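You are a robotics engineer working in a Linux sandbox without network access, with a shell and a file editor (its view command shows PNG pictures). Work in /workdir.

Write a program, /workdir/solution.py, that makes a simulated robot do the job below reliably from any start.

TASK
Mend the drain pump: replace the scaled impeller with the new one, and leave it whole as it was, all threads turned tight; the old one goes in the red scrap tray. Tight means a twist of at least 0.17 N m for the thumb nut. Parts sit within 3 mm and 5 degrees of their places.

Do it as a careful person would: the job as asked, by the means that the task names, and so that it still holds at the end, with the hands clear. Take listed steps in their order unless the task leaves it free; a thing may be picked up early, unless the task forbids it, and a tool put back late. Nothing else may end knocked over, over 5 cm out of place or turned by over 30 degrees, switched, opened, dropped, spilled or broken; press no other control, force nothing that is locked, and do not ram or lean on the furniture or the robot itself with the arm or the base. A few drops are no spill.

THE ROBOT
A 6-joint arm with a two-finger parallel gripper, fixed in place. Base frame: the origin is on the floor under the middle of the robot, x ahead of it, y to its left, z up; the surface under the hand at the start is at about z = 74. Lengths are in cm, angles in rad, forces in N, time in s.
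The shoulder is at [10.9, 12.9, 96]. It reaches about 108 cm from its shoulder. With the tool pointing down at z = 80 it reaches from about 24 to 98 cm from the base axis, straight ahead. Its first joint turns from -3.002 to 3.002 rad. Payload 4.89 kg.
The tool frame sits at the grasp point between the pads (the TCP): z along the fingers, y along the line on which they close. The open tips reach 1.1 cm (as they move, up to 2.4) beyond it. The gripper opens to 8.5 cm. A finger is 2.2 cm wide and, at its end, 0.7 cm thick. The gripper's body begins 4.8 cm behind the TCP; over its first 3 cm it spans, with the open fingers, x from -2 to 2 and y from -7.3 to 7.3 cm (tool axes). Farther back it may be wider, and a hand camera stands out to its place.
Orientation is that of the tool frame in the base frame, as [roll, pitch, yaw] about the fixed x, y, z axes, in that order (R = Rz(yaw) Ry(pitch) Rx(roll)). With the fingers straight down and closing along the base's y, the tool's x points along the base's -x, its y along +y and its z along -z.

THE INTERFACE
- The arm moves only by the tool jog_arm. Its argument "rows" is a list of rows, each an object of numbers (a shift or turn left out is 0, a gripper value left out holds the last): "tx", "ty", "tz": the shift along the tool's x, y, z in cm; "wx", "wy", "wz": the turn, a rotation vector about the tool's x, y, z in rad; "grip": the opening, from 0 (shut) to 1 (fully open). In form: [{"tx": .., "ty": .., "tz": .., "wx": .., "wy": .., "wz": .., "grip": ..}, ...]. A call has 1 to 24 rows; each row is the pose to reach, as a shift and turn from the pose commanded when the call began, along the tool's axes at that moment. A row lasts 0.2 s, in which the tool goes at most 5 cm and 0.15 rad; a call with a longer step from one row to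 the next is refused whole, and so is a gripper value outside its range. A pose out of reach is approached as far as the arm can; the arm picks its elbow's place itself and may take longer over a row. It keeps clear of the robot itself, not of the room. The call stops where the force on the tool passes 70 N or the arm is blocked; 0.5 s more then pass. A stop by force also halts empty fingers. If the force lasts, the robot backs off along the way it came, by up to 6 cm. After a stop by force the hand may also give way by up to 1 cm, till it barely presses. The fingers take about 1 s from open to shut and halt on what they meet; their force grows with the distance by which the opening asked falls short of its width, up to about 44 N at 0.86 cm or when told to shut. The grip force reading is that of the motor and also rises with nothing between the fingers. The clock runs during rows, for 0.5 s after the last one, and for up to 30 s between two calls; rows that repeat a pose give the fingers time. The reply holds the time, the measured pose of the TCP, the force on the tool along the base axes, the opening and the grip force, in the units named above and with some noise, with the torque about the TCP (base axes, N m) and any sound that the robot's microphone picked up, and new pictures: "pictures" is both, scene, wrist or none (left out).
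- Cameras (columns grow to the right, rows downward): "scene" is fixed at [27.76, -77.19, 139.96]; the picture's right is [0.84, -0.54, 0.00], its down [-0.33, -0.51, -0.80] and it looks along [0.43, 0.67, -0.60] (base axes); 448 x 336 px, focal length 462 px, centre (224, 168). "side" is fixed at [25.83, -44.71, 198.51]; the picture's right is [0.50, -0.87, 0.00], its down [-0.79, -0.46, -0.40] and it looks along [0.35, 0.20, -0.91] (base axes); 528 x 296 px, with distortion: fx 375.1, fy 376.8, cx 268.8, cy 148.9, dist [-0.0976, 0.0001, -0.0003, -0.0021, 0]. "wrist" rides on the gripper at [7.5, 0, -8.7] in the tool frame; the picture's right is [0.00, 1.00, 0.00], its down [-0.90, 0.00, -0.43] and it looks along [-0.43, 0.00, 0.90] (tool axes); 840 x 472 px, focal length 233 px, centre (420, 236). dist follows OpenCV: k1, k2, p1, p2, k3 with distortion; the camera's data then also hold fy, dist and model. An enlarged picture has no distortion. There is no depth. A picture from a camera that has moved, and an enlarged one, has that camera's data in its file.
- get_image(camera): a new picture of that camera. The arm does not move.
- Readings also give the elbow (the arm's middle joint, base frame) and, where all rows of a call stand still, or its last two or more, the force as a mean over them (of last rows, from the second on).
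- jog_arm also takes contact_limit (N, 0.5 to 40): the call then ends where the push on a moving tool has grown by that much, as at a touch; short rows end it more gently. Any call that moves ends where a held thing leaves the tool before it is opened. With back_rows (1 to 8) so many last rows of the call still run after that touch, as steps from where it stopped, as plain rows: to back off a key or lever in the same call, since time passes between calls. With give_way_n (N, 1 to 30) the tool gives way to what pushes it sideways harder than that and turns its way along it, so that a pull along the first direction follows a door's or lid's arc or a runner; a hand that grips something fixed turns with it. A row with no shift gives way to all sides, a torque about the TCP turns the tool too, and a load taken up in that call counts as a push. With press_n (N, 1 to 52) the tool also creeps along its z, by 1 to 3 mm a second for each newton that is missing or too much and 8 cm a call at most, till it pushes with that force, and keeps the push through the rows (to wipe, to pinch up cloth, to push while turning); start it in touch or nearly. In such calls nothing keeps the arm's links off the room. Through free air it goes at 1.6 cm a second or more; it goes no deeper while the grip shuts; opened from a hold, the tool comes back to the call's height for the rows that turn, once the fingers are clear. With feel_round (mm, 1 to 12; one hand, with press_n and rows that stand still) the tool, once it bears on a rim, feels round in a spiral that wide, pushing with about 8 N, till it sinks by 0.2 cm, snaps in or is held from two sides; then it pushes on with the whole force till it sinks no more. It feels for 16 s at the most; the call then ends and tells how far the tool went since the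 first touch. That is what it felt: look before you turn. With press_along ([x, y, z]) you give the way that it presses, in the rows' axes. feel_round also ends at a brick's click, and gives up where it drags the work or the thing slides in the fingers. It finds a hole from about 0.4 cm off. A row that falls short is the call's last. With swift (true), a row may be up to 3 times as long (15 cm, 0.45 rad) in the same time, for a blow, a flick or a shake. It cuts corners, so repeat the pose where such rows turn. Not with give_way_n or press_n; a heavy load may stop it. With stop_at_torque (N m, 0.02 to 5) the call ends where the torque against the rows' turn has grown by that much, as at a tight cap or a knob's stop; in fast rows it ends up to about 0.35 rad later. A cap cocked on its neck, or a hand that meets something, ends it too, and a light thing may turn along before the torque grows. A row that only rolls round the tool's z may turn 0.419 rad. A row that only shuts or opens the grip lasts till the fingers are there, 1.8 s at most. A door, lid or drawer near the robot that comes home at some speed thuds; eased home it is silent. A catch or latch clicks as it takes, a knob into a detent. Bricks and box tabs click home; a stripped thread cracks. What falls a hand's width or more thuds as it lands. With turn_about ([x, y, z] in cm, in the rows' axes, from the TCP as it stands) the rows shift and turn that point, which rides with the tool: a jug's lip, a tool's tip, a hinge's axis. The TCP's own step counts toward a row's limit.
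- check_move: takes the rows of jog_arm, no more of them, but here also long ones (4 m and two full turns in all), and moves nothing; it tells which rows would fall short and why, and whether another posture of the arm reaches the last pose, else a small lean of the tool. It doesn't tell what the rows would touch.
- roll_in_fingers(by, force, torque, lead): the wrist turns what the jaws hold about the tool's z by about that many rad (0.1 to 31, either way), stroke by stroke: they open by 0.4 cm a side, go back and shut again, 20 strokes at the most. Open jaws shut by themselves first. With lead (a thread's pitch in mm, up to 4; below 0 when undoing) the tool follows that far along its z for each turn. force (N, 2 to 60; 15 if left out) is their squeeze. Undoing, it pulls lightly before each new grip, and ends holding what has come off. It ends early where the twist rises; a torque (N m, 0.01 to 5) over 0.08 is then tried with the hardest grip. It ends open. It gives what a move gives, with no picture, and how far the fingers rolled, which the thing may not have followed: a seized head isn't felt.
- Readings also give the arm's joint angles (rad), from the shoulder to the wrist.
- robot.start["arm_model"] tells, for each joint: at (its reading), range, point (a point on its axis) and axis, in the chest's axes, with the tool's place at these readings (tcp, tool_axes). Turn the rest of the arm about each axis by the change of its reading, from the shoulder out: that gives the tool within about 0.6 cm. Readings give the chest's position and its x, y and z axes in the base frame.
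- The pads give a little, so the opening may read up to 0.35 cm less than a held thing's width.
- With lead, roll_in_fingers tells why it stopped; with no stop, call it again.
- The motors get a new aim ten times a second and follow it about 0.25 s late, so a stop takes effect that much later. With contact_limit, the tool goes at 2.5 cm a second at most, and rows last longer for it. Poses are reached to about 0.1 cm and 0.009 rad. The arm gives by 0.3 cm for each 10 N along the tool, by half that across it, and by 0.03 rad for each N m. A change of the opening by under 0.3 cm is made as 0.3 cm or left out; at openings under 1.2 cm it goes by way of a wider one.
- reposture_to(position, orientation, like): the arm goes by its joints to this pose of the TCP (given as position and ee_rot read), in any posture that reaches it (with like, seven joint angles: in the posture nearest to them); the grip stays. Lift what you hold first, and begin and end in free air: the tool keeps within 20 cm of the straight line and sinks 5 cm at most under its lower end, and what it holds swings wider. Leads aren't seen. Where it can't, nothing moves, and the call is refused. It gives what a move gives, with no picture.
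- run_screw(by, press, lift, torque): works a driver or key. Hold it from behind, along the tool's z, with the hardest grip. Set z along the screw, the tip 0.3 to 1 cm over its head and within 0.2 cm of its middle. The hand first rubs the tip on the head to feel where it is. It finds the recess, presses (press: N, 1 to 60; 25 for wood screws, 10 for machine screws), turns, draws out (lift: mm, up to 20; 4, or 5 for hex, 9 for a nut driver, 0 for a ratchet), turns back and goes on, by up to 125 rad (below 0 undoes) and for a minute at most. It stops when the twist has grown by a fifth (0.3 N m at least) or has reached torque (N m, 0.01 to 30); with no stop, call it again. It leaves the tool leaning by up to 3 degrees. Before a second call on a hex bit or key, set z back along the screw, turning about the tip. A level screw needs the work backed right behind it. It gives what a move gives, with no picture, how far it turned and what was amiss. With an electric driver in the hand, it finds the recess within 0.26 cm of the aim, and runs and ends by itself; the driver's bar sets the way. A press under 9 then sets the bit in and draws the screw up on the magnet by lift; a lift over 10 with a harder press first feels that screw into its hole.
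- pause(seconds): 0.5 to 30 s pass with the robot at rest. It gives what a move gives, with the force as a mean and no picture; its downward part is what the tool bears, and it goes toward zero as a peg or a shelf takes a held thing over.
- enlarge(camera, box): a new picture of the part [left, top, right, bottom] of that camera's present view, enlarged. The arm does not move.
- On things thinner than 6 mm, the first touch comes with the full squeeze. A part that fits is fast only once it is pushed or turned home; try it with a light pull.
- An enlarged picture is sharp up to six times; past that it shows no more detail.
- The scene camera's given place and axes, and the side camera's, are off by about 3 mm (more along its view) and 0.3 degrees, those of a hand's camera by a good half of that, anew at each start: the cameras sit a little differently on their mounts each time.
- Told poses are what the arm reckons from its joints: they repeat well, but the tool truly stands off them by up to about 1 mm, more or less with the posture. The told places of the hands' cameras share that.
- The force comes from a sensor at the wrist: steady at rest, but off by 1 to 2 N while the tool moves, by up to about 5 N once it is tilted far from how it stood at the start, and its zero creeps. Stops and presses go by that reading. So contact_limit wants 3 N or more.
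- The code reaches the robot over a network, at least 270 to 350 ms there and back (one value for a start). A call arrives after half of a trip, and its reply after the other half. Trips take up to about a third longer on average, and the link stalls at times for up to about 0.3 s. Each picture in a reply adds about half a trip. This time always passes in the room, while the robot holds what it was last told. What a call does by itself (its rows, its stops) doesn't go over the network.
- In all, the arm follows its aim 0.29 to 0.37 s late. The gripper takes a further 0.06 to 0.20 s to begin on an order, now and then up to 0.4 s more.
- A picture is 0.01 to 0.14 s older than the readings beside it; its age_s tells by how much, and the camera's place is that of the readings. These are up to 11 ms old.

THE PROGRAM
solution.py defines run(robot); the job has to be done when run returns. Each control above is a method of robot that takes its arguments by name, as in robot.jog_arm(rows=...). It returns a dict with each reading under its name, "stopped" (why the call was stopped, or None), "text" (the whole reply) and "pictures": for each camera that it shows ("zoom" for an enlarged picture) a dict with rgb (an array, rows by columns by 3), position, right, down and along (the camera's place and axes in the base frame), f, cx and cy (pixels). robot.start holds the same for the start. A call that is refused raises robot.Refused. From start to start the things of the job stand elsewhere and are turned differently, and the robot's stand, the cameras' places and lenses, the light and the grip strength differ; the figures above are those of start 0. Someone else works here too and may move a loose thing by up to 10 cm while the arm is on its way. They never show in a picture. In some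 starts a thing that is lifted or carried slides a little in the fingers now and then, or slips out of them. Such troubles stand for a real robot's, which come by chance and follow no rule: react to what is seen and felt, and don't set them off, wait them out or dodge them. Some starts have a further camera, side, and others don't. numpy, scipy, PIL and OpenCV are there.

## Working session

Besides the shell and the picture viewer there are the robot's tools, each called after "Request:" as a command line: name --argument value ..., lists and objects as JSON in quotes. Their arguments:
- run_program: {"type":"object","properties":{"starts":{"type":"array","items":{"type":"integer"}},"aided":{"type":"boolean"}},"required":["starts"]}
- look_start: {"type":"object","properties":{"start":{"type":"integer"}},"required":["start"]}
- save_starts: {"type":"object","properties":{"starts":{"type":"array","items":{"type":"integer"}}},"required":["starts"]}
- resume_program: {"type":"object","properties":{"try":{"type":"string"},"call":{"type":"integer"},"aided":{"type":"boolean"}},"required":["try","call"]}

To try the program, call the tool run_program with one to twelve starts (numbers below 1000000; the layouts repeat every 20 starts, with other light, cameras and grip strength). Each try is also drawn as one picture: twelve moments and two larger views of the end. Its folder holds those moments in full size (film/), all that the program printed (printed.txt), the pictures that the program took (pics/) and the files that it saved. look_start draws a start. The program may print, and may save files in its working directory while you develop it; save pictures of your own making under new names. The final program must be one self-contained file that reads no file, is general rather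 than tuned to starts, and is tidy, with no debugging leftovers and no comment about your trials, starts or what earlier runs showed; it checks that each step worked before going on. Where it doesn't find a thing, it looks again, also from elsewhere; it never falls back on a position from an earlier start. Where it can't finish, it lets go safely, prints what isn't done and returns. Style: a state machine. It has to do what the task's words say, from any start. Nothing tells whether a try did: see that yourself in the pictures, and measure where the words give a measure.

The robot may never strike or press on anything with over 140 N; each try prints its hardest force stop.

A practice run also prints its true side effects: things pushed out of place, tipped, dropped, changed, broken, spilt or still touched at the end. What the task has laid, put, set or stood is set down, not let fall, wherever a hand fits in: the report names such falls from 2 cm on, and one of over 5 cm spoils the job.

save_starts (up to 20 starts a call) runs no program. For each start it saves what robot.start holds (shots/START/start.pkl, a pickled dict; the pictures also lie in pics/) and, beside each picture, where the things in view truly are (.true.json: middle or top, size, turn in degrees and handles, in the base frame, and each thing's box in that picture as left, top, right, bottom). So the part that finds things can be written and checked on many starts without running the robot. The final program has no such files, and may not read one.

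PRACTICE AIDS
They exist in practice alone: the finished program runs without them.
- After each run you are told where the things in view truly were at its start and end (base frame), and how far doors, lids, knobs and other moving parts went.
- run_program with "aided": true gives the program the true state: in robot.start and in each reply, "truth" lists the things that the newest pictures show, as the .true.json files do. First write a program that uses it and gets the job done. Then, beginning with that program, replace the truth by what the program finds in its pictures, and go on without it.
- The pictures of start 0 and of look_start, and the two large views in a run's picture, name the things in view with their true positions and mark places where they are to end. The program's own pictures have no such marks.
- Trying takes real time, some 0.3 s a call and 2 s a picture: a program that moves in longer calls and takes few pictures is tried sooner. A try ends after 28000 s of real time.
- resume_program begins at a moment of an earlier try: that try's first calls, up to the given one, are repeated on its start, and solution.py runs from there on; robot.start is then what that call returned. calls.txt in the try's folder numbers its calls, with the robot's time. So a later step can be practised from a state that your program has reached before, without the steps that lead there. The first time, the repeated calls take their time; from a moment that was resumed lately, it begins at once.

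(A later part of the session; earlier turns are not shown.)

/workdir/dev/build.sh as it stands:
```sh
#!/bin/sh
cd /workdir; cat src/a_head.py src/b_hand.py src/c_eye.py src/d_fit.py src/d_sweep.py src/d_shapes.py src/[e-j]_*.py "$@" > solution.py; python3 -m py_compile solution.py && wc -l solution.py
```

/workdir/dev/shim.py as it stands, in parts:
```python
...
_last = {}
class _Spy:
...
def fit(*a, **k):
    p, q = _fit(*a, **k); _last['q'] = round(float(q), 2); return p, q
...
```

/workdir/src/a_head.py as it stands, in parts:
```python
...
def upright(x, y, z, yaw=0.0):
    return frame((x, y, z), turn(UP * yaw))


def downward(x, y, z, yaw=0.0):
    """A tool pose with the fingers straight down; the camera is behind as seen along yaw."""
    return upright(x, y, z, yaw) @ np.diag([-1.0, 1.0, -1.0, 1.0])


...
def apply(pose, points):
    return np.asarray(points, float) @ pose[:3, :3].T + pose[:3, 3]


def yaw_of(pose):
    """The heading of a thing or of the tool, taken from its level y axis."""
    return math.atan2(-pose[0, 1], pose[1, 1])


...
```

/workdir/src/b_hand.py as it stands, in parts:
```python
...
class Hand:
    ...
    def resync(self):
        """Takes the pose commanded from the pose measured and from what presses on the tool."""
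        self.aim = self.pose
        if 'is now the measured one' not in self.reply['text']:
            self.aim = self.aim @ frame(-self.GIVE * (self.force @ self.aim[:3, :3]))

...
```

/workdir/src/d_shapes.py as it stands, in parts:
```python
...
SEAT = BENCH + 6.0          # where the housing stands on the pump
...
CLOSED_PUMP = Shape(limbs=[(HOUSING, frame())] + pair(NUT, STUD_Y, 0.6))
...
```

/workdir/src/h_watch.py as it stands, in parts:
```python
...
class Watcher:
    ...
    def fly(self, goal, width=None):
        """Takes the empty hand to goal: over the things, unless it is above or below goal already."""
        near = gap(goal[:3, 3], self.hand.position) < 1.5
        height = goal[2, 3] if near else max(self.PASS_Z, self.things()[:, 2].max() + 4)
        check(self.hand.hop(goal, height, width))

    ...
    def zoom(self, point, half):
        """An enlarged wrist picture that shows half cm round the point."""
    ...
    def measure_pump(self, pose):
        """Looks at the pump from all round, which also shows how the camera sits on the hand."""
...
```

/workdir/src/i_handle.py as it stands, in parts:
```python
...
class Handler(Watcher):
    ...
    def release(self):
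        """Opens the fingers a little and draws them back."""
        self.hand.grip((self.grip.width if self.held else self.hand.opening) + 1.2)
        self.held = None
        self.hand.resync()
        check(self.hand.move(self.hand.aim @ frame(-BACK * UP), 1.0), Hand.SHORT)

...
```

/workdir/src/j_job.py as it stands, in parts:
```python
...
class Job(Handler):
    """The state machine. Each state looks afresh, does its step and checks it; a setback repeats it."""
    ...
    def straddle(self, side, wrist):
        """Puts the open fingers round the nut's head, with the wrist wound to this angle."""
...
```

```bash
cd /workdir; ls runs/024_start4 runs/025_start4 runs/026_start4; tail -5 runs/024_start4/printed.txt; cat runs/025_start4/printed.txt; echo; grep -n "" runs/024_start4/calls.txt | sed -n 570,612p | cut -c1-220; tail -42 runs/024_start4/log.txt | cut -c1-330
```

```text
runs/024_start4:
calls.txt
film
film.png
log.txt
pics
printed.txt
solution.py

runs/025_start4:
calls.txt
film
film.png
log.txt
pics
printed.txt
solution.py

runs/026_start4:
calls.txt
film
film.png
log.txt
pics
printed.txt
solution.py
lift off the housing: the move was stopped: test drop
put the scaled impeller in the scrap tray: the move was stopped: test drop
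The pump is mended.
real 920
1 tighten [(0.005, 0.24), (0.016, 0.34), (0.028, 0.32), (0.037, 0.36), (0.049, 0.37), (0.058, 0.43), (0.075, 0.5)] []
-1 undo [(-0.004, 0.13), (-0.018, 0.06), (-0.032, -0.07), (-0.039, 0.17), (-0.053, -0.1), (-0.068, 0.07), (-0.075, 0.15), (-0.089, -0.04), (-0.105, 0.08), (-0.112, 0.0), (-0.126, 0.16), (-0.142, 0.02), (-0.149, 0.12), (-0.164, 0.04)] []

570:570 1077.1 s jog_arm
571:571 1078.7 s jog_arm
572:572 1079.8 s jog_arm
573:573 1081.0 s jog_arm
574:574 1082.2 s jog_arm
575:575 1083.4 s jog_arm
576:576 1085.3 s jog_arm
577:577 1086.5 s jog_arm
578:578 1087.7 s jog_arm
579:579 1088.8 s jog_arm
580:580 1089.9 s jog_arm
581:581 1104.1 s roll_in_fingers
582:582 1105.7 s jog_arm
583:583 1107.8 s jog_arm
584:584 1108.2 s check_move
585:585 1109.8 s jog_arm
586:586 1114.0 s jog_arm
587:587 1114.3 s get_image
588:588 1114.7 s check_move
589:589 1117.7 s jog_arm
590:590 1118.0 s get_image
591:591 1118.4 s check_move
592:592 1121.6 s jog_arm
593:593 1121.9 s get_image
594:594 1126.1 s jog_arm
595:595 1126.4 s enlarge
596:596 1128.2 s jog_arm
597:597 1129.3 s jog_arm
1029.9   #553 jog_ 1  p=[57.25, -23.64, 86.48] q6=-2.594 F=[-1.77, -0.31, 0.43] Tz=0.0 o=2.48 
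1034.5   #554 jog_ 14 {'stop_at_torque': 0.1} p=[57.16, -23.75, 86.4] q6=2.604 F=[-4.2, -3.1, 2.5] Tz=0.03 o=2.48 
1039.3   #555 jog_ 15  p=[57.26, -23.59, 86.42] q6=-2.59 F=[0.2, 0.2, 0.6] Tz=0.01 o=3.48 
1040.8   #556 jog_ 1  p=[57.25, -23.6, 86.42] q6=-2.588 F=[-0.48, -0.19, 0.49] Tz=0.02 o=2.48 
1042.9 ! #557 jog_ 14 {'stop_at_torque': 0.1} p=[57.4, -23.72, 86.41] q6=-1.197 F=[-2.1, -1.1, 1.8] Tz=-0.14 o=2.48 stopped in row 7: the torque grew by the amount asked; the commanded pose is now the measured one
1044.5   #558 jog_ 1  p=[57.45, -23.62, 86.4] q6=-1.208 F=[-0.95, -0.27, 0.62] Tz=0.01 o=3.68 
1046.6   #559 jog_ 6  p=[57.5, -23.71, 91.4] q6=-1.21 F=[-0.1, 0.3, 0.1] Tz=-0.02 o=3.68 
1048.3   #560 jog_ 4  p=[57.29, -23.76, 91.29] q6=-0.674 F=[-0.1, 0.4, 0.4] Tz=0.0 o=5.0 
1048.3 = height_on #561 thumb nut h=-0.0 q=0.78 err=[-0.04  0.11 -0.  ] dyaw=0.0 tilt=0.0/0
1048.3 > tighten [1] #561
1050.7   #562 jog_ 1  p=[57.29, -23.72, 89.75] q6=-0.674 F=[-0.5, 0.0, 0.2] Tz=0.02 o=3.48 
1052.4   #563 jog_ 4  p=[57.3, -23.72, 89.76] q6=-2.002 F=[-0.3, 0.1, 0.0] Tz=0.01 o=3.48 
1053.5   #564 jog_ 1  p=[57.27, -23.71, 88.31] q6=-1.998 F=[-0.3, 0.7, 0.3] Tz=0.01 o=3.48 
1055.5   #565 jog_ 5 {'contact_limit': 8} p=[57.25, -23.7, 86.19] q6=-1.998 F=[-0.3, 0.7, 0.7] Tz=0.0 o=3.48 
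1056.6   #566 jog_ 1  p=[57.25, -23.7, 86.22] q6=-1.998 F=[-0.21, 0.58, 0.75] Tz=0.0 o=3.48 
1070.9 ! #567 roll 0 {'by': 3, 'lead': 0.8, 'force': 30, 'torque': 0.3} p=[57.34, -23.75, 86.27] q6=-1.6 F=[-0.32, 0.18, 0.4] Tz=0.01 o=3.8 fingers rolled: 0.14 | strokes: 2 | stopped: the twist at the wrist rose to the torque asked for
1072.2   #568 jog_ 1  p=[57.34, -23.75, 86.27] q6=-1.6 F=[-0.34, 0.18, 0.45] Tz=0.0 o=5.0 
1074.3   #569 jog_ 6  p=[57.3, -23.72, 91.26] q6=-1.6 F=[-0.4, 0.5, -0.2] Tz=-0.01 o=5.0 
1074.3 > tighten [-1] #569
1077.1   #570 jog_ 9  p=[57.26, -34.05, 89.77] q6=-0.808 F=[0.1, 0.5, 0.5] Tz=0.02 o=3.48 
1078.7   #571 jog_ 3  p=[57.25, -34.05, 89.77] q6=-2.002 F=[-0.2, 0.4, 0.7] Tz=0.02 o=3.48 
1079.8   #572 jog_ 1  p=[57.25, -34.05, 88.31] q6=-2.0 F=[0.3, 0.7, 1.2] Tz=0.02 o=3.48 
1081.0   #573 jog_ 1  p=[57.33, -34.1, 88.26] q6=-1.993 F=[0.0, 0.6, 0.2] Tz=0.02 o=3.48 
1082.2   #574 jog_ 1  p=[57.32, -34.09, 88.25] q6=-1.995 F=[0.1, 0.4, 0.3] Tz=0.02 o=3.48 
1083.4   #575 jog_ 1  p=[57.24, -34.04, 88.27] q6=-1.997 F=[0.1, 0.4, 0.3] Tz=0.02 o=3.48 
1085.3   #576 jog_ 5 {'contact_limit': 8} p=[57.17, -34.16, 86.21] q6=-2.004 F=[-0.1, 0.7, 0.4] Tz=0.01 o=3.48 
1086.5   #577 jog_ 1  p=[57.19, -34.16, 86.24] q6=-2.004 F=[-0.25, 0.71, 0.47] Tz=0.01 o=3.48 
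1087.7   #578 jog_ 1  p=[57.25, -34.06, 86.23] q6=-1.995 F=[-0.2, 0.9, 0.3] Tz=0.02 o=3.48 
1088.8   #579 jog_ 1  p=[57.24, -34.06, 86.22] q6=-1.995 F=[-0.2, 0.8, 0.4] Tz=0.01 o=3.48 
1089.9   #580 jog_ 1  p=[57.34, -34.12, 86.33] q6=-2.002 F=[-0.3, 0.7, 0.6] Tz=0.01 o=3.48 
1104.1 ! #581 roll 0 {'by': 3, 'lead': 0.8, 'force': 30, 'torque': 0.3} p=[57.35, -34.14, 86.33] q6=-1.538 F=[0.02, 0.76, 0.14] Tz=0.0 o=3.76 fingers rolled: 0.314 | strokes: 2 | stopped: the twist at the wrist rose to the torque asked for
1105.7   #582 jog_ 1  p=[57.35, -34.14, 86.34] q6=-1.538 F=[0.02, 0.75, 0.11] Tz=0.0 o=4.96 
1107.8   #583 jog_ 6  p=[57.34, -34.13, 91.32] q6=-1.538 F=[0.0, 0.2, 0.1] Tz=-0.01 o=5.0 
1107.8 > inspect [] #583
1109.8   #585 jog_ 3  p=[57.28, -34.14, 99.94] q6=-1.538 F=[0.0, 0.3, 0.1] Tz=-0.02 o=5.0 
1114.0   #586 jog_ 16  p=[51.3, -21.93, 100.03] q6=0.688 F=[-0.1, 0.4, 0.7] Tz=0.0 o=8.52 
1117.7   #589 jog_ 10  p=[46.28, -27.84, 99.99] q6=-0.881 F=[0.0, 0.8, 0.1] Tz=0.0 o=8.52 
1121.6   #592 jog_ 11  p=[51.2, -33.78, 99.9] q6=-2.279 F=[-0.1, 0.6, 0.4] Tz=0.0 o=8.52 
1121.6 = take_stock #593 still=[0.58, 0.57, 0.58, 0.66] tray=[ 0.9 16.9  0.4] [[-0.1, -0.0, 0.0]]
1126.1   #594 jog_ 10  p=[57.33, -28.84, 91.93] q6=-0.737 F=[-0.3, 0.2, 0.6] Tz=0.01 o=8.52 
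1128.2   #596 jog_ 3  p=[57.29, -28.9, 99.98] q6=-0.737 F=[-0.8, 0.4, 0.0] Tz=-0.01 o=8.52 
1129.3   #597 jog_ 1  p=[57.29, -28.91, 99.95] q6=-0.737 F=[-0.58, 0.5, 0.0] Tz=-0.01 o=8.52 
```

```bash
cd /workdir; cut -c1-200 runs/026_start4/log.txt | head -80; echo; cut -c1-200 runs/025_start4/log.txt | head -70; ls runs/024_start4/pics | tail -8; ls runs/024_start4/film runs/026_start4/pics
```

```text
1131.5   #2 jog_ 2  p=[57.28, -29.02, 91.96] q6=-0.744 F=[0.0, 0.2, 0.4] Tz=0.02 o=8.52 
1134.0   #4 jog_ 5  p=[57.26, -28.89, 110.02] q6=-0.744 F=[-0.1, 0.2, 0.5] Tz=-0.01 o=8.52 
1136.1   #5 jog_ 6  p=[57.16, -28.89, 99.99] q6=-0.744 F=[-0.2, 0.5, 0.1] Tz=0.02 o=8.52 
1138.3   #7 jog_ 3  p=[57.18, -28.94, 90.98] q6=-0.744 F=[0.4, 0.1, 0.8] Tz=0.02 o=8.52 
1140.0   #8 jog_ 4  p=[57.18, -28.93, 91.01] q6=-2.346 F=[-0.6, 0.3, 0.6] Tz=0.03 o=8.52 
1142.2   #10 jog_ 4  p=[57.19, -28.91, 91.01] q6=-0.798 F=[-0.5, 0.2, 0.6] Tz=0.01 o=8.52 
1144.5   #12 jog_ 4  p=[57.19, -28.92, 91.03] q6=0.801 F=[-0.3, 0.6, 0.4] Tz=0.01 o=8.52 
1146.7   #14 jog_ 4  p=[57.2, -28.89, 91.01] q6=2.342 F=[-0.4, 0.9, 0.5] Tz=0.01 o=8.52 
1146.7 = measure_pump #15 True q=0.79 pump=[ 57.29 -28.92  80.  ] -0.1 mount=[-0.01  0.19 -0.08] err=[-0.11  0.08  0.03] dyaw=-0.1 tilt=0.0/0
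1152.8   #16 jog_ 21  p=[57.25, -33.7, 90.2] q6=-0.538 F=[-0.1, 0.6, 0.0] Tz=0.01 o=3.48 
1154.6   #17 jog_ 4  p=[57.28, -34.2, 89.79] q6=-0.805 F=[0.0, 0.4, 0.8] Tz=0.01 o=3.48 
1155.9   #18 jog_ 2  p=[57.26, -34.21, 89.78] q6=-0.003 F=[0.3, 0.5, 0.7] Tz=0.0 o=3.48 
1157.1   #19 jog_ 1  p=[57.26, -34.22, 88.29] q6=-0.003 F=[-0.4, 0.2, 1.3] Tz=0.02 o=3.48 
1158.3   #20 jog_ 1  p=[57.31, -34.13, 88.29] q6=-0.002 F=[-0.2, 0.2, 1.3] Tz=0.02 o=3.48 
1159.5   #21 jog_ 1  p=[57.31, -34.12, 88.18] q6=0.003 F=[-0.1, 0.0, 1.0] Tz=0.01 o=3.48 
1160.6   #22 jog_ 1  p=[57.22, -34.09, 88.3] q6=0.002 F=[0.2, 0.2, 0.9] Tz=0.01 o=3.48 
1162.5   #23 jog_ 5 {'contact_limit': 8} p=[57.28, -34.16, 86.21] q6=-0.003 F=[0.0, 0.2, 0.5] Tz=0.02 o=3.48 
1163.7   #24 jog_ 1  p=[57.28, -34.16, 86.22] q6=-0.003 F=[-0.12, 0.35, 0.81] Tz=0.02 o=3.48 
1164.8   #25 jog_ 1  p=[57.28, -34.16, 86.22] q6=-0.003 F=[-0.2, 0.3, 0.8] Tz=0.02 o=3.48 
1166.0   #26 jog_ 1  p=[57.28, -34.16, 86.22] q6=0.002 F=[0.1, 0.4, 1.0] Tz=0.01 o=3.48 
1167.1   #27 jog_ 1  p=[57.26, -34.04, 86.32] q6=0.003 F=[-0.1, -0.2, 0.3] Tz=0.01 o=3.48 
1172.6   #28 jog_ 1  p=[57.22, -34.1, 86.32] q6=-0.007 F=[-1.23, -1.02, 0.82] Tz=-0.09 o=2.48 
1174.2   #29 jog_ 3  p=[57.22, -34.09, 86.32] q6=-0.005 F=[-2.02, -1.78, 1.0] Tz=0.14 o=2.48 
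1183.5   #30 jog_ 3  p=[57.23, -34.1, 86.31] q6=0.005 F=[-0.75, -0.83, 0.64] Tz=0.21 o=2.48 
1192.9   #31 jog_ 3  p=[57.22, -34.09, 86.31] q6=0.017 F=[-0.53, -0.14, 0.65] Tz=0.0 o=2.48 
1202.2   #32 jog_ 3  p=[57.22, -34.09, 86.31] q6=0.028 F=[-0.57, -0.1, 0.65] Tz=0.21 o=2.48 
1211.6   #33 jog_ 3  p=[57.21, -34.08, 86.3] q6=0.038 F=[-0.53, -0.13, 0.68] Tz=0.31 o=2.48 
1220.9   #34 jog_ 3  p=[57.21, -34.08, 86.3] q6=0.051 F=[-1.6, 0.43, 0.88] Tz=0.18 o=2.48 
1230.3   #35 jog_ 3  p=[57.22, -34.08, 86.29] q6=0.061 F=[-0.85, 0.01, 0.74] Tz=0.2 o=2.48 
1239.8   #36 jog_ 3  p=[57.22, -34.08, 86.29] q6=0.077 F=[-0.52, -0.13, 0.7] Tz=0.2 o=2.48 
1249.3   #37 jog_ 3  p=[57.22, -34.07, 86.29] q6=0.087 F=[-0.42, -0.06, 0.74] Tz=0.24 o=2.48 
1258.6   #38 jog_ 3  p=[57.23, -34.08, 86.29] q6=0.101 F=[-3.01, 1.09, 1.15] Tz=0.36 o=2.48 
1267.9   #39 jog_ 3  p=[57.22, -34.07, 86.28] q6=0.113 F=[-0.52, -0.2, 0.66] Tz=0.2 o=2.48 
1277.2   #40 jog_ 3  p=[57.22, -34.06, 86.27] q6=0.124 F=[-0.45, -0.12, 0.67] Tz=0.06 o=2.48 
1286.6   #41 jog_ 3  p=[57.22, -34.06, 86.27] q6=0.136 F=[-0.43, -0.25, 0.68] Tz=0.4 o=2.48 
1296.1   #42 jog_ 1  p=[57.26, -34.09, 86.29] q6=0.143 F=[-0.19, 0.15, 0.58] Tz=0.01 o=3.68 
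1298.2   #43 jog_ 5  p=[57.25, -34.07, 91.29] q6=0.143 F=[0.3, 0.2, 0.4] Tz=-0.01 o=3.68 
1301.0   #44 jog_ 9  p=[57.32, -23.76, 89.76] q6=-0.665 F=[0.3, 0.6, 0.5] Tz=0.02 o=3.36 
1302.4   #45 jog_ 2  p=[57.32, -23.75, 89.8] q6=-0.002 F=[0.0, 0.0, 0.7] Tz=0.02 o=3.36 
1303.5   #46 jog_ 1  p=[57.33, -23.74, 88.33] q6=-0.005 F=[-0.5, 0.2, 0.5] Tz=0.02 o=3.36 
1304.7   #47 jog_ 1  p=[57.36, -23.75, 88.25] q6=-0.005 F=[-0.4, -0.3, 0.6] Tz=0.02 o=3.36 
1305.8   #48 jog_ 1  p=[57.24, -23.69, 88.23] q6=-0.005 F=[0.0, -0.2, 0.5] Tz=0.02 o=3.36 
1307.0   #49 jog_ 1  p=[57.24, -23.7, 88.23] q6=-0.009 F=[-0.1, 0.1, 0.5] Tz=0.02 o=3.36 
1308.7   #50 jog_ 4 {'contact_limit': 8} p=[57.3, -23.76, 86.29] q6=-0.005 F=[0.2, 0.3, 0.7] Tz=0.03 o=3.36 
1309.9   #51 jog_ 1  p=[57.3, -23.74, 86.29] q6=-0.005 F=[0.0, 0.27, 0.8] Tz=0.02 o=3.36 
1315.3   #52 jog_ 1  p=[57.28, -23.77, 86.29] q6=-0.005 F=[-0.64, -0.28, 0.99] Tz=0.06 o=2.48 
1316.8   #53 jog_ 3  p=[57.28, -23.77, 86.29] q6=-0.005 F=[-1.15, -0.89, 1.2] Tz=-0.06 o=2.48 
1326.3   #54 jog_ 3  p=[57.29, -23.77, 86.29] q6=0.005 F=[-1.91, -2.92, 0.83] Tz=0.28 o=2.48 
1335.7   #55 jog_ 3  p=[57.29, -23.77, 86.29] q6=0.014 F=[-0.26, 0.02, 0.93] Tz=0.22 o=2.48 
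1345.0   #56 jog_ 3  p=[57.29, -23.78, 86.28] q6=0.026 F=[-1.72, -2.47, 0.8] Tz=0.28 o=2.48 
1354.4   #57 jog_ 3  p=[57.29, -23.78, 86.28] q6=0.038 F=[-1.73, -2.53, 0.95] Tz=0.13 o=2.48 
1363.9   #58 jog_ 3  p=[57.3, -23.78, 86.28] q6=0.047 F=[-1.7, -2.54, 0.98] Tz=0.21 o=2.48 
1373.3   #59 jog_ 3  p=[57.3, -23.79, 86.28] q6=0.063 F=[-1.86, -2.95, 0.88] Tz=0.24 o=2.48 
1382.7   #60 jog_ 3  p=[57.31, -23.78, 86.28] q6=0.075 F=[-1.72, -2.7, 1.03] Tz=0.19 o=2.48 
1392.0   #61 jog_ 3  p=[57.31, -23.79, 86.28] q6=0.084 F=[-1.43, -2.74, 0.85] Tz=0.38 o=2.48 
1401.5   #62 jog_ 3  p=[57.31, -23.79, 86.28] q6=0.096 F=[-1.82, -2.93, 1.1] Tz=0.33 o=2.48 
1410.9   #63 jog_ 3  p=[57.31, -23.79, 86.28] q6=0.11 F=[-1.77, -2.92, 1.0] Tz=0.21 o=2.48 
1420.3   #64 jog_ 3  p=[57.32, -23.79, 86.28] q6=0.124 F=[-1.41, -2.79, 0.82] Tz=0.37 o=2.48 
1429.7   #65 jog_ 3  p=[57.32, -23.79, 86.28] q6=0.136 F=[-1.73, -2.85, 1.01] Tz=0.2 o=2.48 
1439.0   #66 jog_ 1  p=[57.37, -23.69, 86.29] q6=0.138 F=[-0.6, -0.23, 0.5] Tz=0.01 o=3.68 
1441.1   #67 jog_ 6  p=[57.33, -23.67, 91.25] q6=0.138 F=[0.2, 0.0, 0.0] Tz=-0.01 o=3.68 

1131.4   #2 jog_ 2  p=[57.29, -29.02, 92.01] q6=-0.744 F=[-0.2, 0.3, 0.6] Tz=0.02 o=8.52 
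1133.9   #4 jog_ 5  p=[57.29, -28.9, 110.08] q6=-0.742 F=[-0.3, 0.2, 0.5] Tz=-0.02 o=8.52 
1136.1   #5 jog_ 6  p=[57.2, -28.88, 100.0] q6=-0.744 F=[-0.4, 0.1, 0.2] Tz=0.03 o=8.52 
1138.3   #7 jog_ 3  p=[57.14, -28.98, 91.04] q6=-0.745 F=[0.5, 0.1, 1.0] Tz=0.02 o=8.52 
1140.2   #8 jog_ 4  p=[57.14, -28.97, 91.06] q6=-2.349 F=[-0.5, 0.4, 0.6] Tz=0.03 o=8.52 
1142.4   #10 jog_ 4  p=[57.14, -28.96, 91.07] q6=-0.801 F=[-0.1, 0.5, 0.5] Tz=0.01 o=8.52 
1144.6   #12 jog_ 4  p=[57.13, -28.97, 91.02] q6=0.805 F=[0.0, 0.6, 0.0] Tz=0.01 o=8.52 
1146.8   #14 jog_ 4  p=[57.15, -28.96, 91.03] q6=2.346 F=[-0.3, 0.4, 0.8] Tz=0.01 o=8.52 
1146.8 = measure_pump #15 True q=0.78 pump=[ 57.29 -28.91  80.  ] -0.1 mount=[-0.02  0.15 -0.07] err=[-0.11  0.09  0.03] dyaw=-0.1 tilt=0.0/0
1152.9   #16 jog_ 21  p=[57.2, -24.2, 90.17] q6=-0.408 F=[0.1, -0.2, 0.0] Tz=0.0 o=3.48 
1154.6   #17 jog_ 4  p=[57.24, -23.78, 89.73] q6=-0.67 F=[0.1, 0.6, 0.9] Tz=0.02 o=3.48 
1155.9   #18 jog_ 2  p=[57.23, -23.79, 89.74] q6=0.0 F=[0.4, 0.2, 0.4] Tz=0.01 o=3.48 
1157.1   #19 jog_ 1  p=[57.24, -23.8, 88.24] q6=-0.003 F=[-0.4, 0.2, 1.2] Tz=0.02 o=3.48 
1158.3   #20 jog_ 1  p=[57.28, -23.73, 88.22] q6=0.0 F=[-0.3, 0.3, 1.2] Tz=0.02 o=3.48 
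1159.5   #21 jog_ 1  p=[57.28, -23.73, 88.22] q6=-0.005 F=[0.0, 0.0, 1.0] Tz=0.01 o=3.48 
1161.2   #22 jog_ 4 {'contact_limit': 8} p=[57.28, -23.73, 86.33] q6=-0.005 F=[-0.1, 0.6, 0.8] Tz=0.01 o=3.48 
1162.3   #23 jog_ 1  p=[57.27, -23.72, 86.32] q6=-0.005 F=[-0.26, 0.42, 0.71] Tz=0.01 o=3.48 
1163.5   #24 jog_ 1  p=[57.26, -23.7, 86.2] q6=-0.003 F=[-0.3, 0.6, 0.8] Tz=0.02 o=3.48 
1164.6   #25 jog_ 1  p=[57.38, -23.77, 86.21] q6=0.0 F=[-0.5, 0.6, 0.6] Tz=0.01 o=3.48 
1165.8   #26 jog_ 1  p=[57.34, -23.64, 86.3] q6=0.005 F=[-0.2, 0.0, 0.7] Tz=0.0 o=3.48 
1167.3   #27 jog_ 1  p=[57.26, -23.75, 86.32] q6=0.005 F=[-1.78, -1.56, 1.13] Tz=0.09 o=2.48 
1168.8   #28 jog_ 3  p=[57.26, -23.75, 86.32] q6=0.005 F=[-2.38, -2.16, 1.35] Tz=-0.08 o=2.48 
1170.4   #29 jog_ 3  p=[57.26, -23.75, 86.32] q6=0.01 F=[-1.64, -2.44, 1.02] Tz=0.16 o=2.48 
1172.0   #30 jog_ 3  p=[57.27, -23.75, 86.32] q6=0.021 F=[-1.53, -2.62, 0.92] Tz=0.26 o=2.48 
1173.5   #31 jog_ 3  p=[57.28, -23.75, 86.32] q6=0.033 F=[-1.52, -2.64, 0.94] Tz=0.24 o=2.48 
1175.1   #32 jog_ 3  p=[57.28, -23.76, 86.32] q6=0.042 F=[-1.37, -2.64, 0.87] Tz=0.28 o=2.48 
1176.7   #33 jog_ 3  p=[57.29, -23.76, 86.32] q6=0.054 F=[-1.64, -2.82, 0.92] Tz=0.29 o=2.48 
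1178.2   #34 jog_ 3  p=[57.29, -23.76, 86.32] q6=0.063 F=[-1.39, -2.66, 0.84] Tz=0.35 o=2.48 
1179.8   #35 jog_ 3  p=[57.3, -23.77, 86.32] q6=0.08 F=[-1.28, -2.86, 0.98] Tz=0.42 o=2.48 
1181.3   #36 jog_ 1  p=[57.33, -23.69, 86.31] q6=0.093 F=[-0.63, -0.43, 0.7] Tz=0.01 o=3.68 
1183.3   #37 jog_ 5  p=[57.33, -23.65, 91.31] q6=0.093 F=[0.3, 0.0, 0.4] Tz=-0.01 o=3.68 
1185.9   #38 jog_ 8  p=[57.3, -34.13, 89.71] q6=-0.808 F=[0.1, 0.3, 0.9] Tz=0.02 o=3.36 
1187.2   #39 jog_ 2  p=[57.3, -34.1, 89.71] q6=0.002 F=[0.3, 0.7, 0.6] Tz=0.01 o=3.36 
1188.4   #40 jog_ 1  p=[57.3, -34.13, 88.17] q6=-0.002 F=[-0.2, 0.1, 0.1] Tz=0.02 o=3.36 
1189.6   #41 jog_ 1  p=[57.3, -34.11, 88.24] q6=0.002 F=[0.0, 0.3, 0.2] Tz=0.01 o=3.36 
1191.3   #42 jog_ 4 {'contact_limit': 8} p=[57.29, -34.13, 86.26] q6=0.002 F=[0.0, 0.4, 0.6] Tz=0.02 o=3.36 
1192.5   #43 jog_ 1  p=[57.28, -34.13, 86.27] q6=0.002 F=[-0.05, 0.7, 0.63] Tz=0.01 o=3.36 
1194.0   #44 jog_ 1  p=[57.26, -34.15, 86.27] q6=0.002 F=[-0.66, 0.05, 0.94] Tz=0.1 o=2.48 
1195.6   #45 jog_ 3  p=[57.26, -34.15, 86.27] q6=0.002 F=[-1.23, -0.62, 1.11] Tz=-0.17 o=2.48 
1197.1   #46 jog_ 3  p=[57.26, -34.15, 86.27] q6=-0.002 F=[-0.21, 0.27, 0.95] Tz=-0.04 o=2.48 
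1198.7   #47 jog_ 3  p=[57.26, -34.15, 86.27] q6=-0.016 F=[0.26, 0.61, 0.73] Tz=-0.11 o=2.48 
1200.2   #48 jog_ 3  p=[57.26, -34.15, 86.26] q6=-0.03 F=[0.4, 0.53, 0.78] Tz=-0.24 o=2.48 
1201.7   #49 jog_ 3  p=[57.26, -34.15, 86.26] q6=-0.037 F=[0.39, 0.48, 0.83] Tz=0.0 o=2.48 
1203.3   #50 jog_ 3  p=[57.26, -34.15, 86.26] q6=-0.051 F=[0.41, 0.47, 0.73] Tz=-0.27 o=2.48 
1204.8   #51 jog_ 3  p=[57.26, -34.15, 86.25] q6=-0.066 F=[0.16, 0.25, 0.62] Tz=-0.1 o=2.48 
1206.4   #52 jog_ 3  p=[57.26, -34.15, 86.25] q6=-0.073 F=[0.09, 0.19, 0.69] Tz=-0.02 o=2.48 
1207.9   #53 jog_ 3  p=[57.26, -34.15, 86.25] q6=-0.087 F=[0.2, 0.13, 0.72] Tz=-0.21 o=2.48 
1209.5   #54 jog_ 3  p=[57.25, -34.15, 86.24] q6=-0.103 F=[0.13, 0.13, 0.82] Tz=-0.09 o=2.48 
1211.0   #55 jog_ 3  p=[57.25, -34.15, 86.24] q6=-0.11 F=[0.16, 0.09, 0.83] Tz=-0.17 o=2.48 
1212.5   #56 jog_ 3  p=[57.25, -34.15, 86.24] q6=-0.124 F=[0.34, -0.07, 0.78] Tz=-0.01 o=2.48 
1214.1   #57 jog_ 3  p=[57.25, -34.15, 86.24] q6=-0.14 F=[0.54, 0.01, 0.97] Tz=-0.15 o=2.48 
1215.7   #58 jog_ 3  p=[57.25, -34.16, 86.23] q6=-0.147 F=[0.59, 0.07, 1.04] Tz=-0.05 o=2.48 
1217.2   #59 jog_ 3  p=[57.25, -34.16, 86.23] q6=-0.162 F=[0.32, 0.23, 0.94] Tz=-0.13 o=2.48 
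1218.9   #60 jog_ 1  p=[57.25, -34.16, 86.23] q6=-0.164 F=[0.3, 0.29, 0.8] Tz=0.02 o=3.68 
1221.0   #61 jog_ 6  p=[57.26, -34.15, 91.26] q6=-0.164 F=[-0.4, 0.6, -0.1] Tz=-0.02 o=3.68 
642_wrist.json
642_wrist.png
645_wrist.json
645_wrist.png
648_wrist.json
648_wrist.png
650_zoom.json
650_zoom.png
runs/024_start4/film:
00_0s.png
01_32s.png
02_73s.png
03_124s.png
04_180s.png
05_258s.png
06_416s.png
07_570s.png
08_742s.png
09_868s.png
10_1013s.png
11_1130s.png

runs/026_start4/pics:
656_wrist.json
656_wrist.png
658_zoom.json
658_zoom.png
661_zoom.json
661_zoom.png
664_zoom.json
664_zoom.png
666_zoom.json
666_zoom.png
668_zoom.json
668_zoom.png
670_zoom.json
670_zoom.png
```

```bash
cd /workdir; cat > dev/torque.py <<'EOF'

def run(robot):
    job = Job(_Spy(robot)); _last['job'] = job
    job.pump = upright(57.3, -29.0, SEAT, 0.0); job.tray = None
    job.fly(job.pump @ downward(0, 0, 12))
    pose, q = fit([job.zoom(apply(job.pump, (0, 0, 4)), 7.5)], CLOSED_PUMP, job.pump, (0.5, 0.5, 0.3, 0, 0, 0.05))
    job.measure_pump(upright(*pose[:2, 3], SEAT, yaw_of(pose)))
    hand = job.hand
    def yaws():
        r = robot.get_image(camera='wrist')
        return sorted((round(t['centre'][1], 1), t['yaw'], t['centre'][2]) for t in r['truth'] if t['name'] == 'thumb nut' and 'centre' in t)
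    print('begin', yaws())
    for side in (-1, 1):
        job.straddle(side, -2.0)
        for tq in (0.12, 0.17, 0.17, 0.22, 0.26, 0.3, 0.3, 0.35, 0.4, 0.45, 0.5):
            hand.reply = r = robot.roll_in_fingers(by=3, lead=0.8, force=30, torque=tq); hand.resync()
            print(side, tq, [l for l in r['text'].split('\n') if l.startswith(('fingers', 'stopped', 'sound', 'strokes'))], yaws())
        job.release()
EOF
dev/build.sh dev/shim.py dev/torque.py
```

```text
1536 solution.py
```

Request:
resume_program --try "runs/024_start4" --call 597 --aided true

```text
start 4: the program ran to its end; ended at 1503 s after 85 calls; force stops 0; side effects: none; picture: runs/027_start4/film.png
truly, at the start (base frame, cm): new impeller middle [56.9, -45.6, 75.2], turned -88.0 degrees; pump housing middle [56.1, -29.0, 83.0], turned -90.0 degrees; thumb nut middle [57.3, -23.8, 82.8], turned -90.0 degrees; thumb nut middle [57.3, -34.2, 82.8], turned -90.0 degrees; scaled impeller middle [57.3, -29.0, 81.5], turned -90.0 degrees; scrap tray top [58.3, -12.0, 74.4], turned -90.0 degrees
truly, at the end (base frame, cm): new impeller middle [57.3, -29.0, 81.5], turned -91.0 degrees; pump housing middle [56.2, -29.0, 83.0], turned -90.0 degrees; thumb nut middle [57.3, -23.8, 82.8], turned 0.0 degrees; thumb nut middle [57.3, -34.2, 82.8], turned 5.0 degrees; scaled impeller middle [58.0, -12.1, 75.6], turned -92.0 degrees; scrap tray top [58.3, -12.0, 74.4], turned -90.0 degrees; red scrap tray middle [58.3, -12.0, 75.5], turned -90.0 degrees; drain pump leaflet middle [81.9, -18.3, 87.3], turned -93.0 degrees; rubber diaphragm middle [55.9, -59.2, 75.1], turned 90.0 degrees; rubber diaphragm middle [60.5, -59.2, 75.1], turned 90.0 degrees; rubber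 diaphragm middle [51.3, -59.2, 75.1], turned 90.0 degrees; flow limiter middle [65.8, -59.2, 75.6], turned 90.0 degrees; brass hose union middle [71.0, -59.2, 77.2], turned 90.0 degrees; grey seal tray middle [60.8, -62.2, 74.7], turned -90.0 degrees; steel plunger middle [58.3, -65.8, 76.1], turned 90.0 degrees; steel plunger middle [53.3, -65.8, 76.1], turned 90.0 degrees
ed: 0.0', 'strokes: 2', 'stopped: the twist at the wrist rose to the torque asked for'] [(-34.2, 18.0, 82.8), (-23.8, 8.0, 82.8)]
-1 0.3 ['fingers rolled: 0.0', 'strokes: 2', 'stopped: the twist at the wrist rose to the torque asked for'] [(-34.2, 16.0, 82.8), (-23.8, 8.0, 82.8)]
-1 0.3 ['fingers rolled: 0.0', 'strokes: 2', 'stopped: the twist at the wrist rose to the torque asked for'] [(-34.2, 13.0, 82.8), (-23.8, 8.0, 82.8)]
-1 0.35 ['fingers rolled: 0.0', 'strokes: 2', 'stopped: the twist at the wrist rose to the torque asked for'] [(-34.2, 9.0, 82.8), (-23.8, 8.0, 82.8)]
-1 0.4 ['fingers rolled: 0.0', 'strokes: 2', 'stopped: the twist at the wrist rose to the torque asked for'] [(-34.2, 8.0, 82.8), (-23.8, 8.0, 82.8)]
-1 0.45 ['fingers rolled: 3.002', 'strokes: 2'] [(-34.2, 6.0, 82.8), (-23.8, 8.0, 82.8)]
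-1 0.5 ['fingers rolled: 1.85', 'strokes: 3', 'stopped: the twist at the wrist rose to the torque asked for'] [(-34.2, 5.0, 82.8), (-23.8, 8.0, 82.8)]
1 0.12 ['fingers rolled: 0.0', 'strokes: 2', 'stopped: the twist at the wrist rose to the torque asked for'] [(-34.2, 5.0, 82.8), (-23.8, 13.0, 82.8)]
1 0.17 ['fingers rolled: 0.0', 'strokes: 2', 'stopped: the twist at the wrist rose to the torque asked for'] [(-34.2, 5.0, 82.8), (-23.8, 13.0, 82.8)]
1 0.17 ['fingers rolled: 0.0', 'strokes: 2', 'stopped: the twist at the wrist rose to the torque asked for'] [(-34.2, 5.0, 82.8), (-23.8, 12.0, 82.8)]
1 0.22 ['fingers rolled: 0.0', 'strokes: 2', 'stopped: the twist at the wrist rose to the torque asked for'] [(-34.2, 5.0, 82.8), (-23.8, 12.0, 82.8)]
1 0.26 ['fingers rolled: 0.0', 'strokes: 2', 'stopped: the twist at the wrist rose to the torque asked for'] [(-34.2, 5.0, 82.8), (-23.8, 11.0, 82.8)]
1 0.3 ['fingers rolled: 0.0', 'strokes: 2', 'stopped: the twist at the wrist rose to the torque asked for'] [(-34.2, 5.0, 82.8), (-23.8, 8.0, 82.8)]
1 0.3 ['fingers rolled: 0.0', 'strokes: 2', 'stopped: the twist at the wrist rose to the torque asked for'] [(-34.2, 5.0, 82.8), (-23.8, 7.0, 82.8)]
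1 0.35 ['fingers rolled: 0.0', 'strokes: 2', 'stopped: the twist at the wrist rose to the torque asked for'] [(-34.2, 5.0, 82.8), (-23.8, 6.0, 82.8)]
1 0.4 ['fingers rolled: 0.0', 'strokes: 2', 'stopped: the twist at the wrist rose to the torque asked for'] [(-34.2, 5.0, 82.8), (-23.8, 5.0, 82.8)]
1 0.45 ['fingers rolled: 3.002', 'strokes: 2'] [(-34.2, 5.0, 82.8), (-23.8, 2.0, 82.8)]
1 0.5 ['fingers rolled: 3.002', 'strokes: 2'] [(-34.2, 5.0, 82.8), (-23.8, 0.0, 82.8)]
```

```bash
cd /workdir; cat runs/027_start4/printed.txt | cut -c1-200
```

```text
begin [(-34.2, 15.0, 82.8), (-23.8, 8.0, 82.8)]
-1 0.12 ['fingers rolled: 0.0', 'strokes: 2', 'stopped: the twist at the wrist rose to the torque asked for'] [(-34.2, 20.0, 82.8), (-23.8, 8.0, 82.8)]
-1 0.17 ['fingers rolled: 0.0', 'strokes: 2', 'stopped: the twist at the wrist rose to the torque asked for'] [(-34.2, 20.0, 82.8), (-23.8, 8.0, 82.8)]
-1 0.17 ['fingers rolled: 0.0', 'strokes: 2', 'stopped: the twist at the wrist rose to the torque asked for'] [(-34.2, 20.0, 82.8), (-23.8, 8.0, 82.8)]
-1 0.22 ['fingers rolled: 0.0', 'strokes: 2', 'stopped: the twist at the wrist rose to the torque asked for'] [(-34.2, 20.0, 82.8), (-23.8, 8.0, 82.8)]
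-1 0.26 ['fingers rolled: 0.0', 'strokes: 2', 'stopped: the twist at the wrist rose to the torque asked for'] [(-34.2, 18.0, 82.8), (-23.8, 8.0, 82.8)]
-1 0.3 ['fingers rolled: 0.0', 'strokes: 2', 'stopped: the twist at the wrist rose to the torque asked for'] [(-34.2, 16.0, 82.8), (-23.8, 8.0, 82.8)]
-1 0.3 ['fingers rolled: 0.0', 'strokes: 2', 'stopped: the twist at the wrist rose to the torque asked for'] [(-34.2, 13.0, 82.8), (-23.8, 8.0, 82.8)]
-1 0.35 ['fingers rolled: 0.0', 'strokes: 2', 'stopped: the twist at the wrist rose to the torque asked for'] [(-34.2, 9.0, 82.8), (-23.8, 8.0, 82.8)]
-1 0.4 ['fingers rolled: 0.0', 'strokes: 2', 'stopped: the twist at the wrist rose to the torque asked for'] [(-34.2, 8.0, 82.8), (-23.8, 8.0, 82.8)]
-1 0.45 ['fingers rolled: 3.002', 'strokes: 2'] [(-34.2, 6.0, 82.8), (-23.8, 8.0, 82.8)]
-1 0.5 ['fingers rolled: 1.85', 'strokes: 3', 'stopped: the twist at the wrist rose to the torque asked for'] [(-34.2, 5.0, 82.8), (-23.8, 8.0, 82.8)]
1 0.12 ['fingers rolled: 0.0', 'strokes: 2', 'stopped: the twist at the wrist rose to the torque asked for'] [(-34.2, 5.0, 82.8), (-23.8, 13.0, 82.8)]
1 0.17 ['fingers rolled: 0.0', 'strokes: 2', 'stopped: the twist at the wrist rose to the torque asked for'] [(-34.2, 5.0, 82.8), (-23.8, 13.0, 82.8)]
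1 0.17 ['fingers rolled: 0.0', 'strokes: 2', 'stopped: the twist at the wrist rose to the torque asked for'] [(-34.2, 5.0, 82.8), (-23.8, 12.0, 82.8)]
1 0.22 ['fingers rolled: 0.0', 'strokes: 2', 'stopped: the twist at the wrist rose to the torque asked for'] [(-34.2, 5.0, 82.8), (-23.8, 12.0, 82.8)]
1 0.26 ['fingers rolled: 0.0', 'strokes: 2', 'stopped: the twist at the wrist rose to the torque asked for'] [(-34.2, 5.0, 82.8), (-23.8, 11.0, 82.8)]
1 0.3 ['fingers rolled: 0.0', 'strokes: 2', 'stopped: the twist at the wrist rose to the torque asked for'] [(-34.2, 5.0, 82.8), (-23.8, 8.0, 82.8)]
1 0.3 ['fingers rolled: 0.0', 'strokes: 2', 'stopped: the twist at the wrist rose to the torque asked for'] [(-34.2, 5.0, 82.8), (-23.8, 7.0, 82.8)]
1 0.35 ['fingers rolled: 0.0', 'strokes: 2', 'stopped: the twist at the wrist rose to the torque asked for'] [(-34.2, 5.0, 82.8), (-23.8, 6.0, 82.8)]
1 0.4 ['fingers rolled: 0.0', 'strokes: 2', 'stopped: the twist at the wrist rose to the torque asked for'] [(-34.2, 5.0, 82.8), (-23.8, 5.0, 82.8)]
1 0.45 ['fingers rolled: 3.002', 'strokes: 2'] [(-34.2, 5.0, 82.8), (-23.8, 2.0, 82.8)]
1 0.5 ['fingers rolled: 3.002', 'strokes: 2'] [(-34.2, 5.0, 82.8), (-23.8, 0.0, 82.8)]
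```

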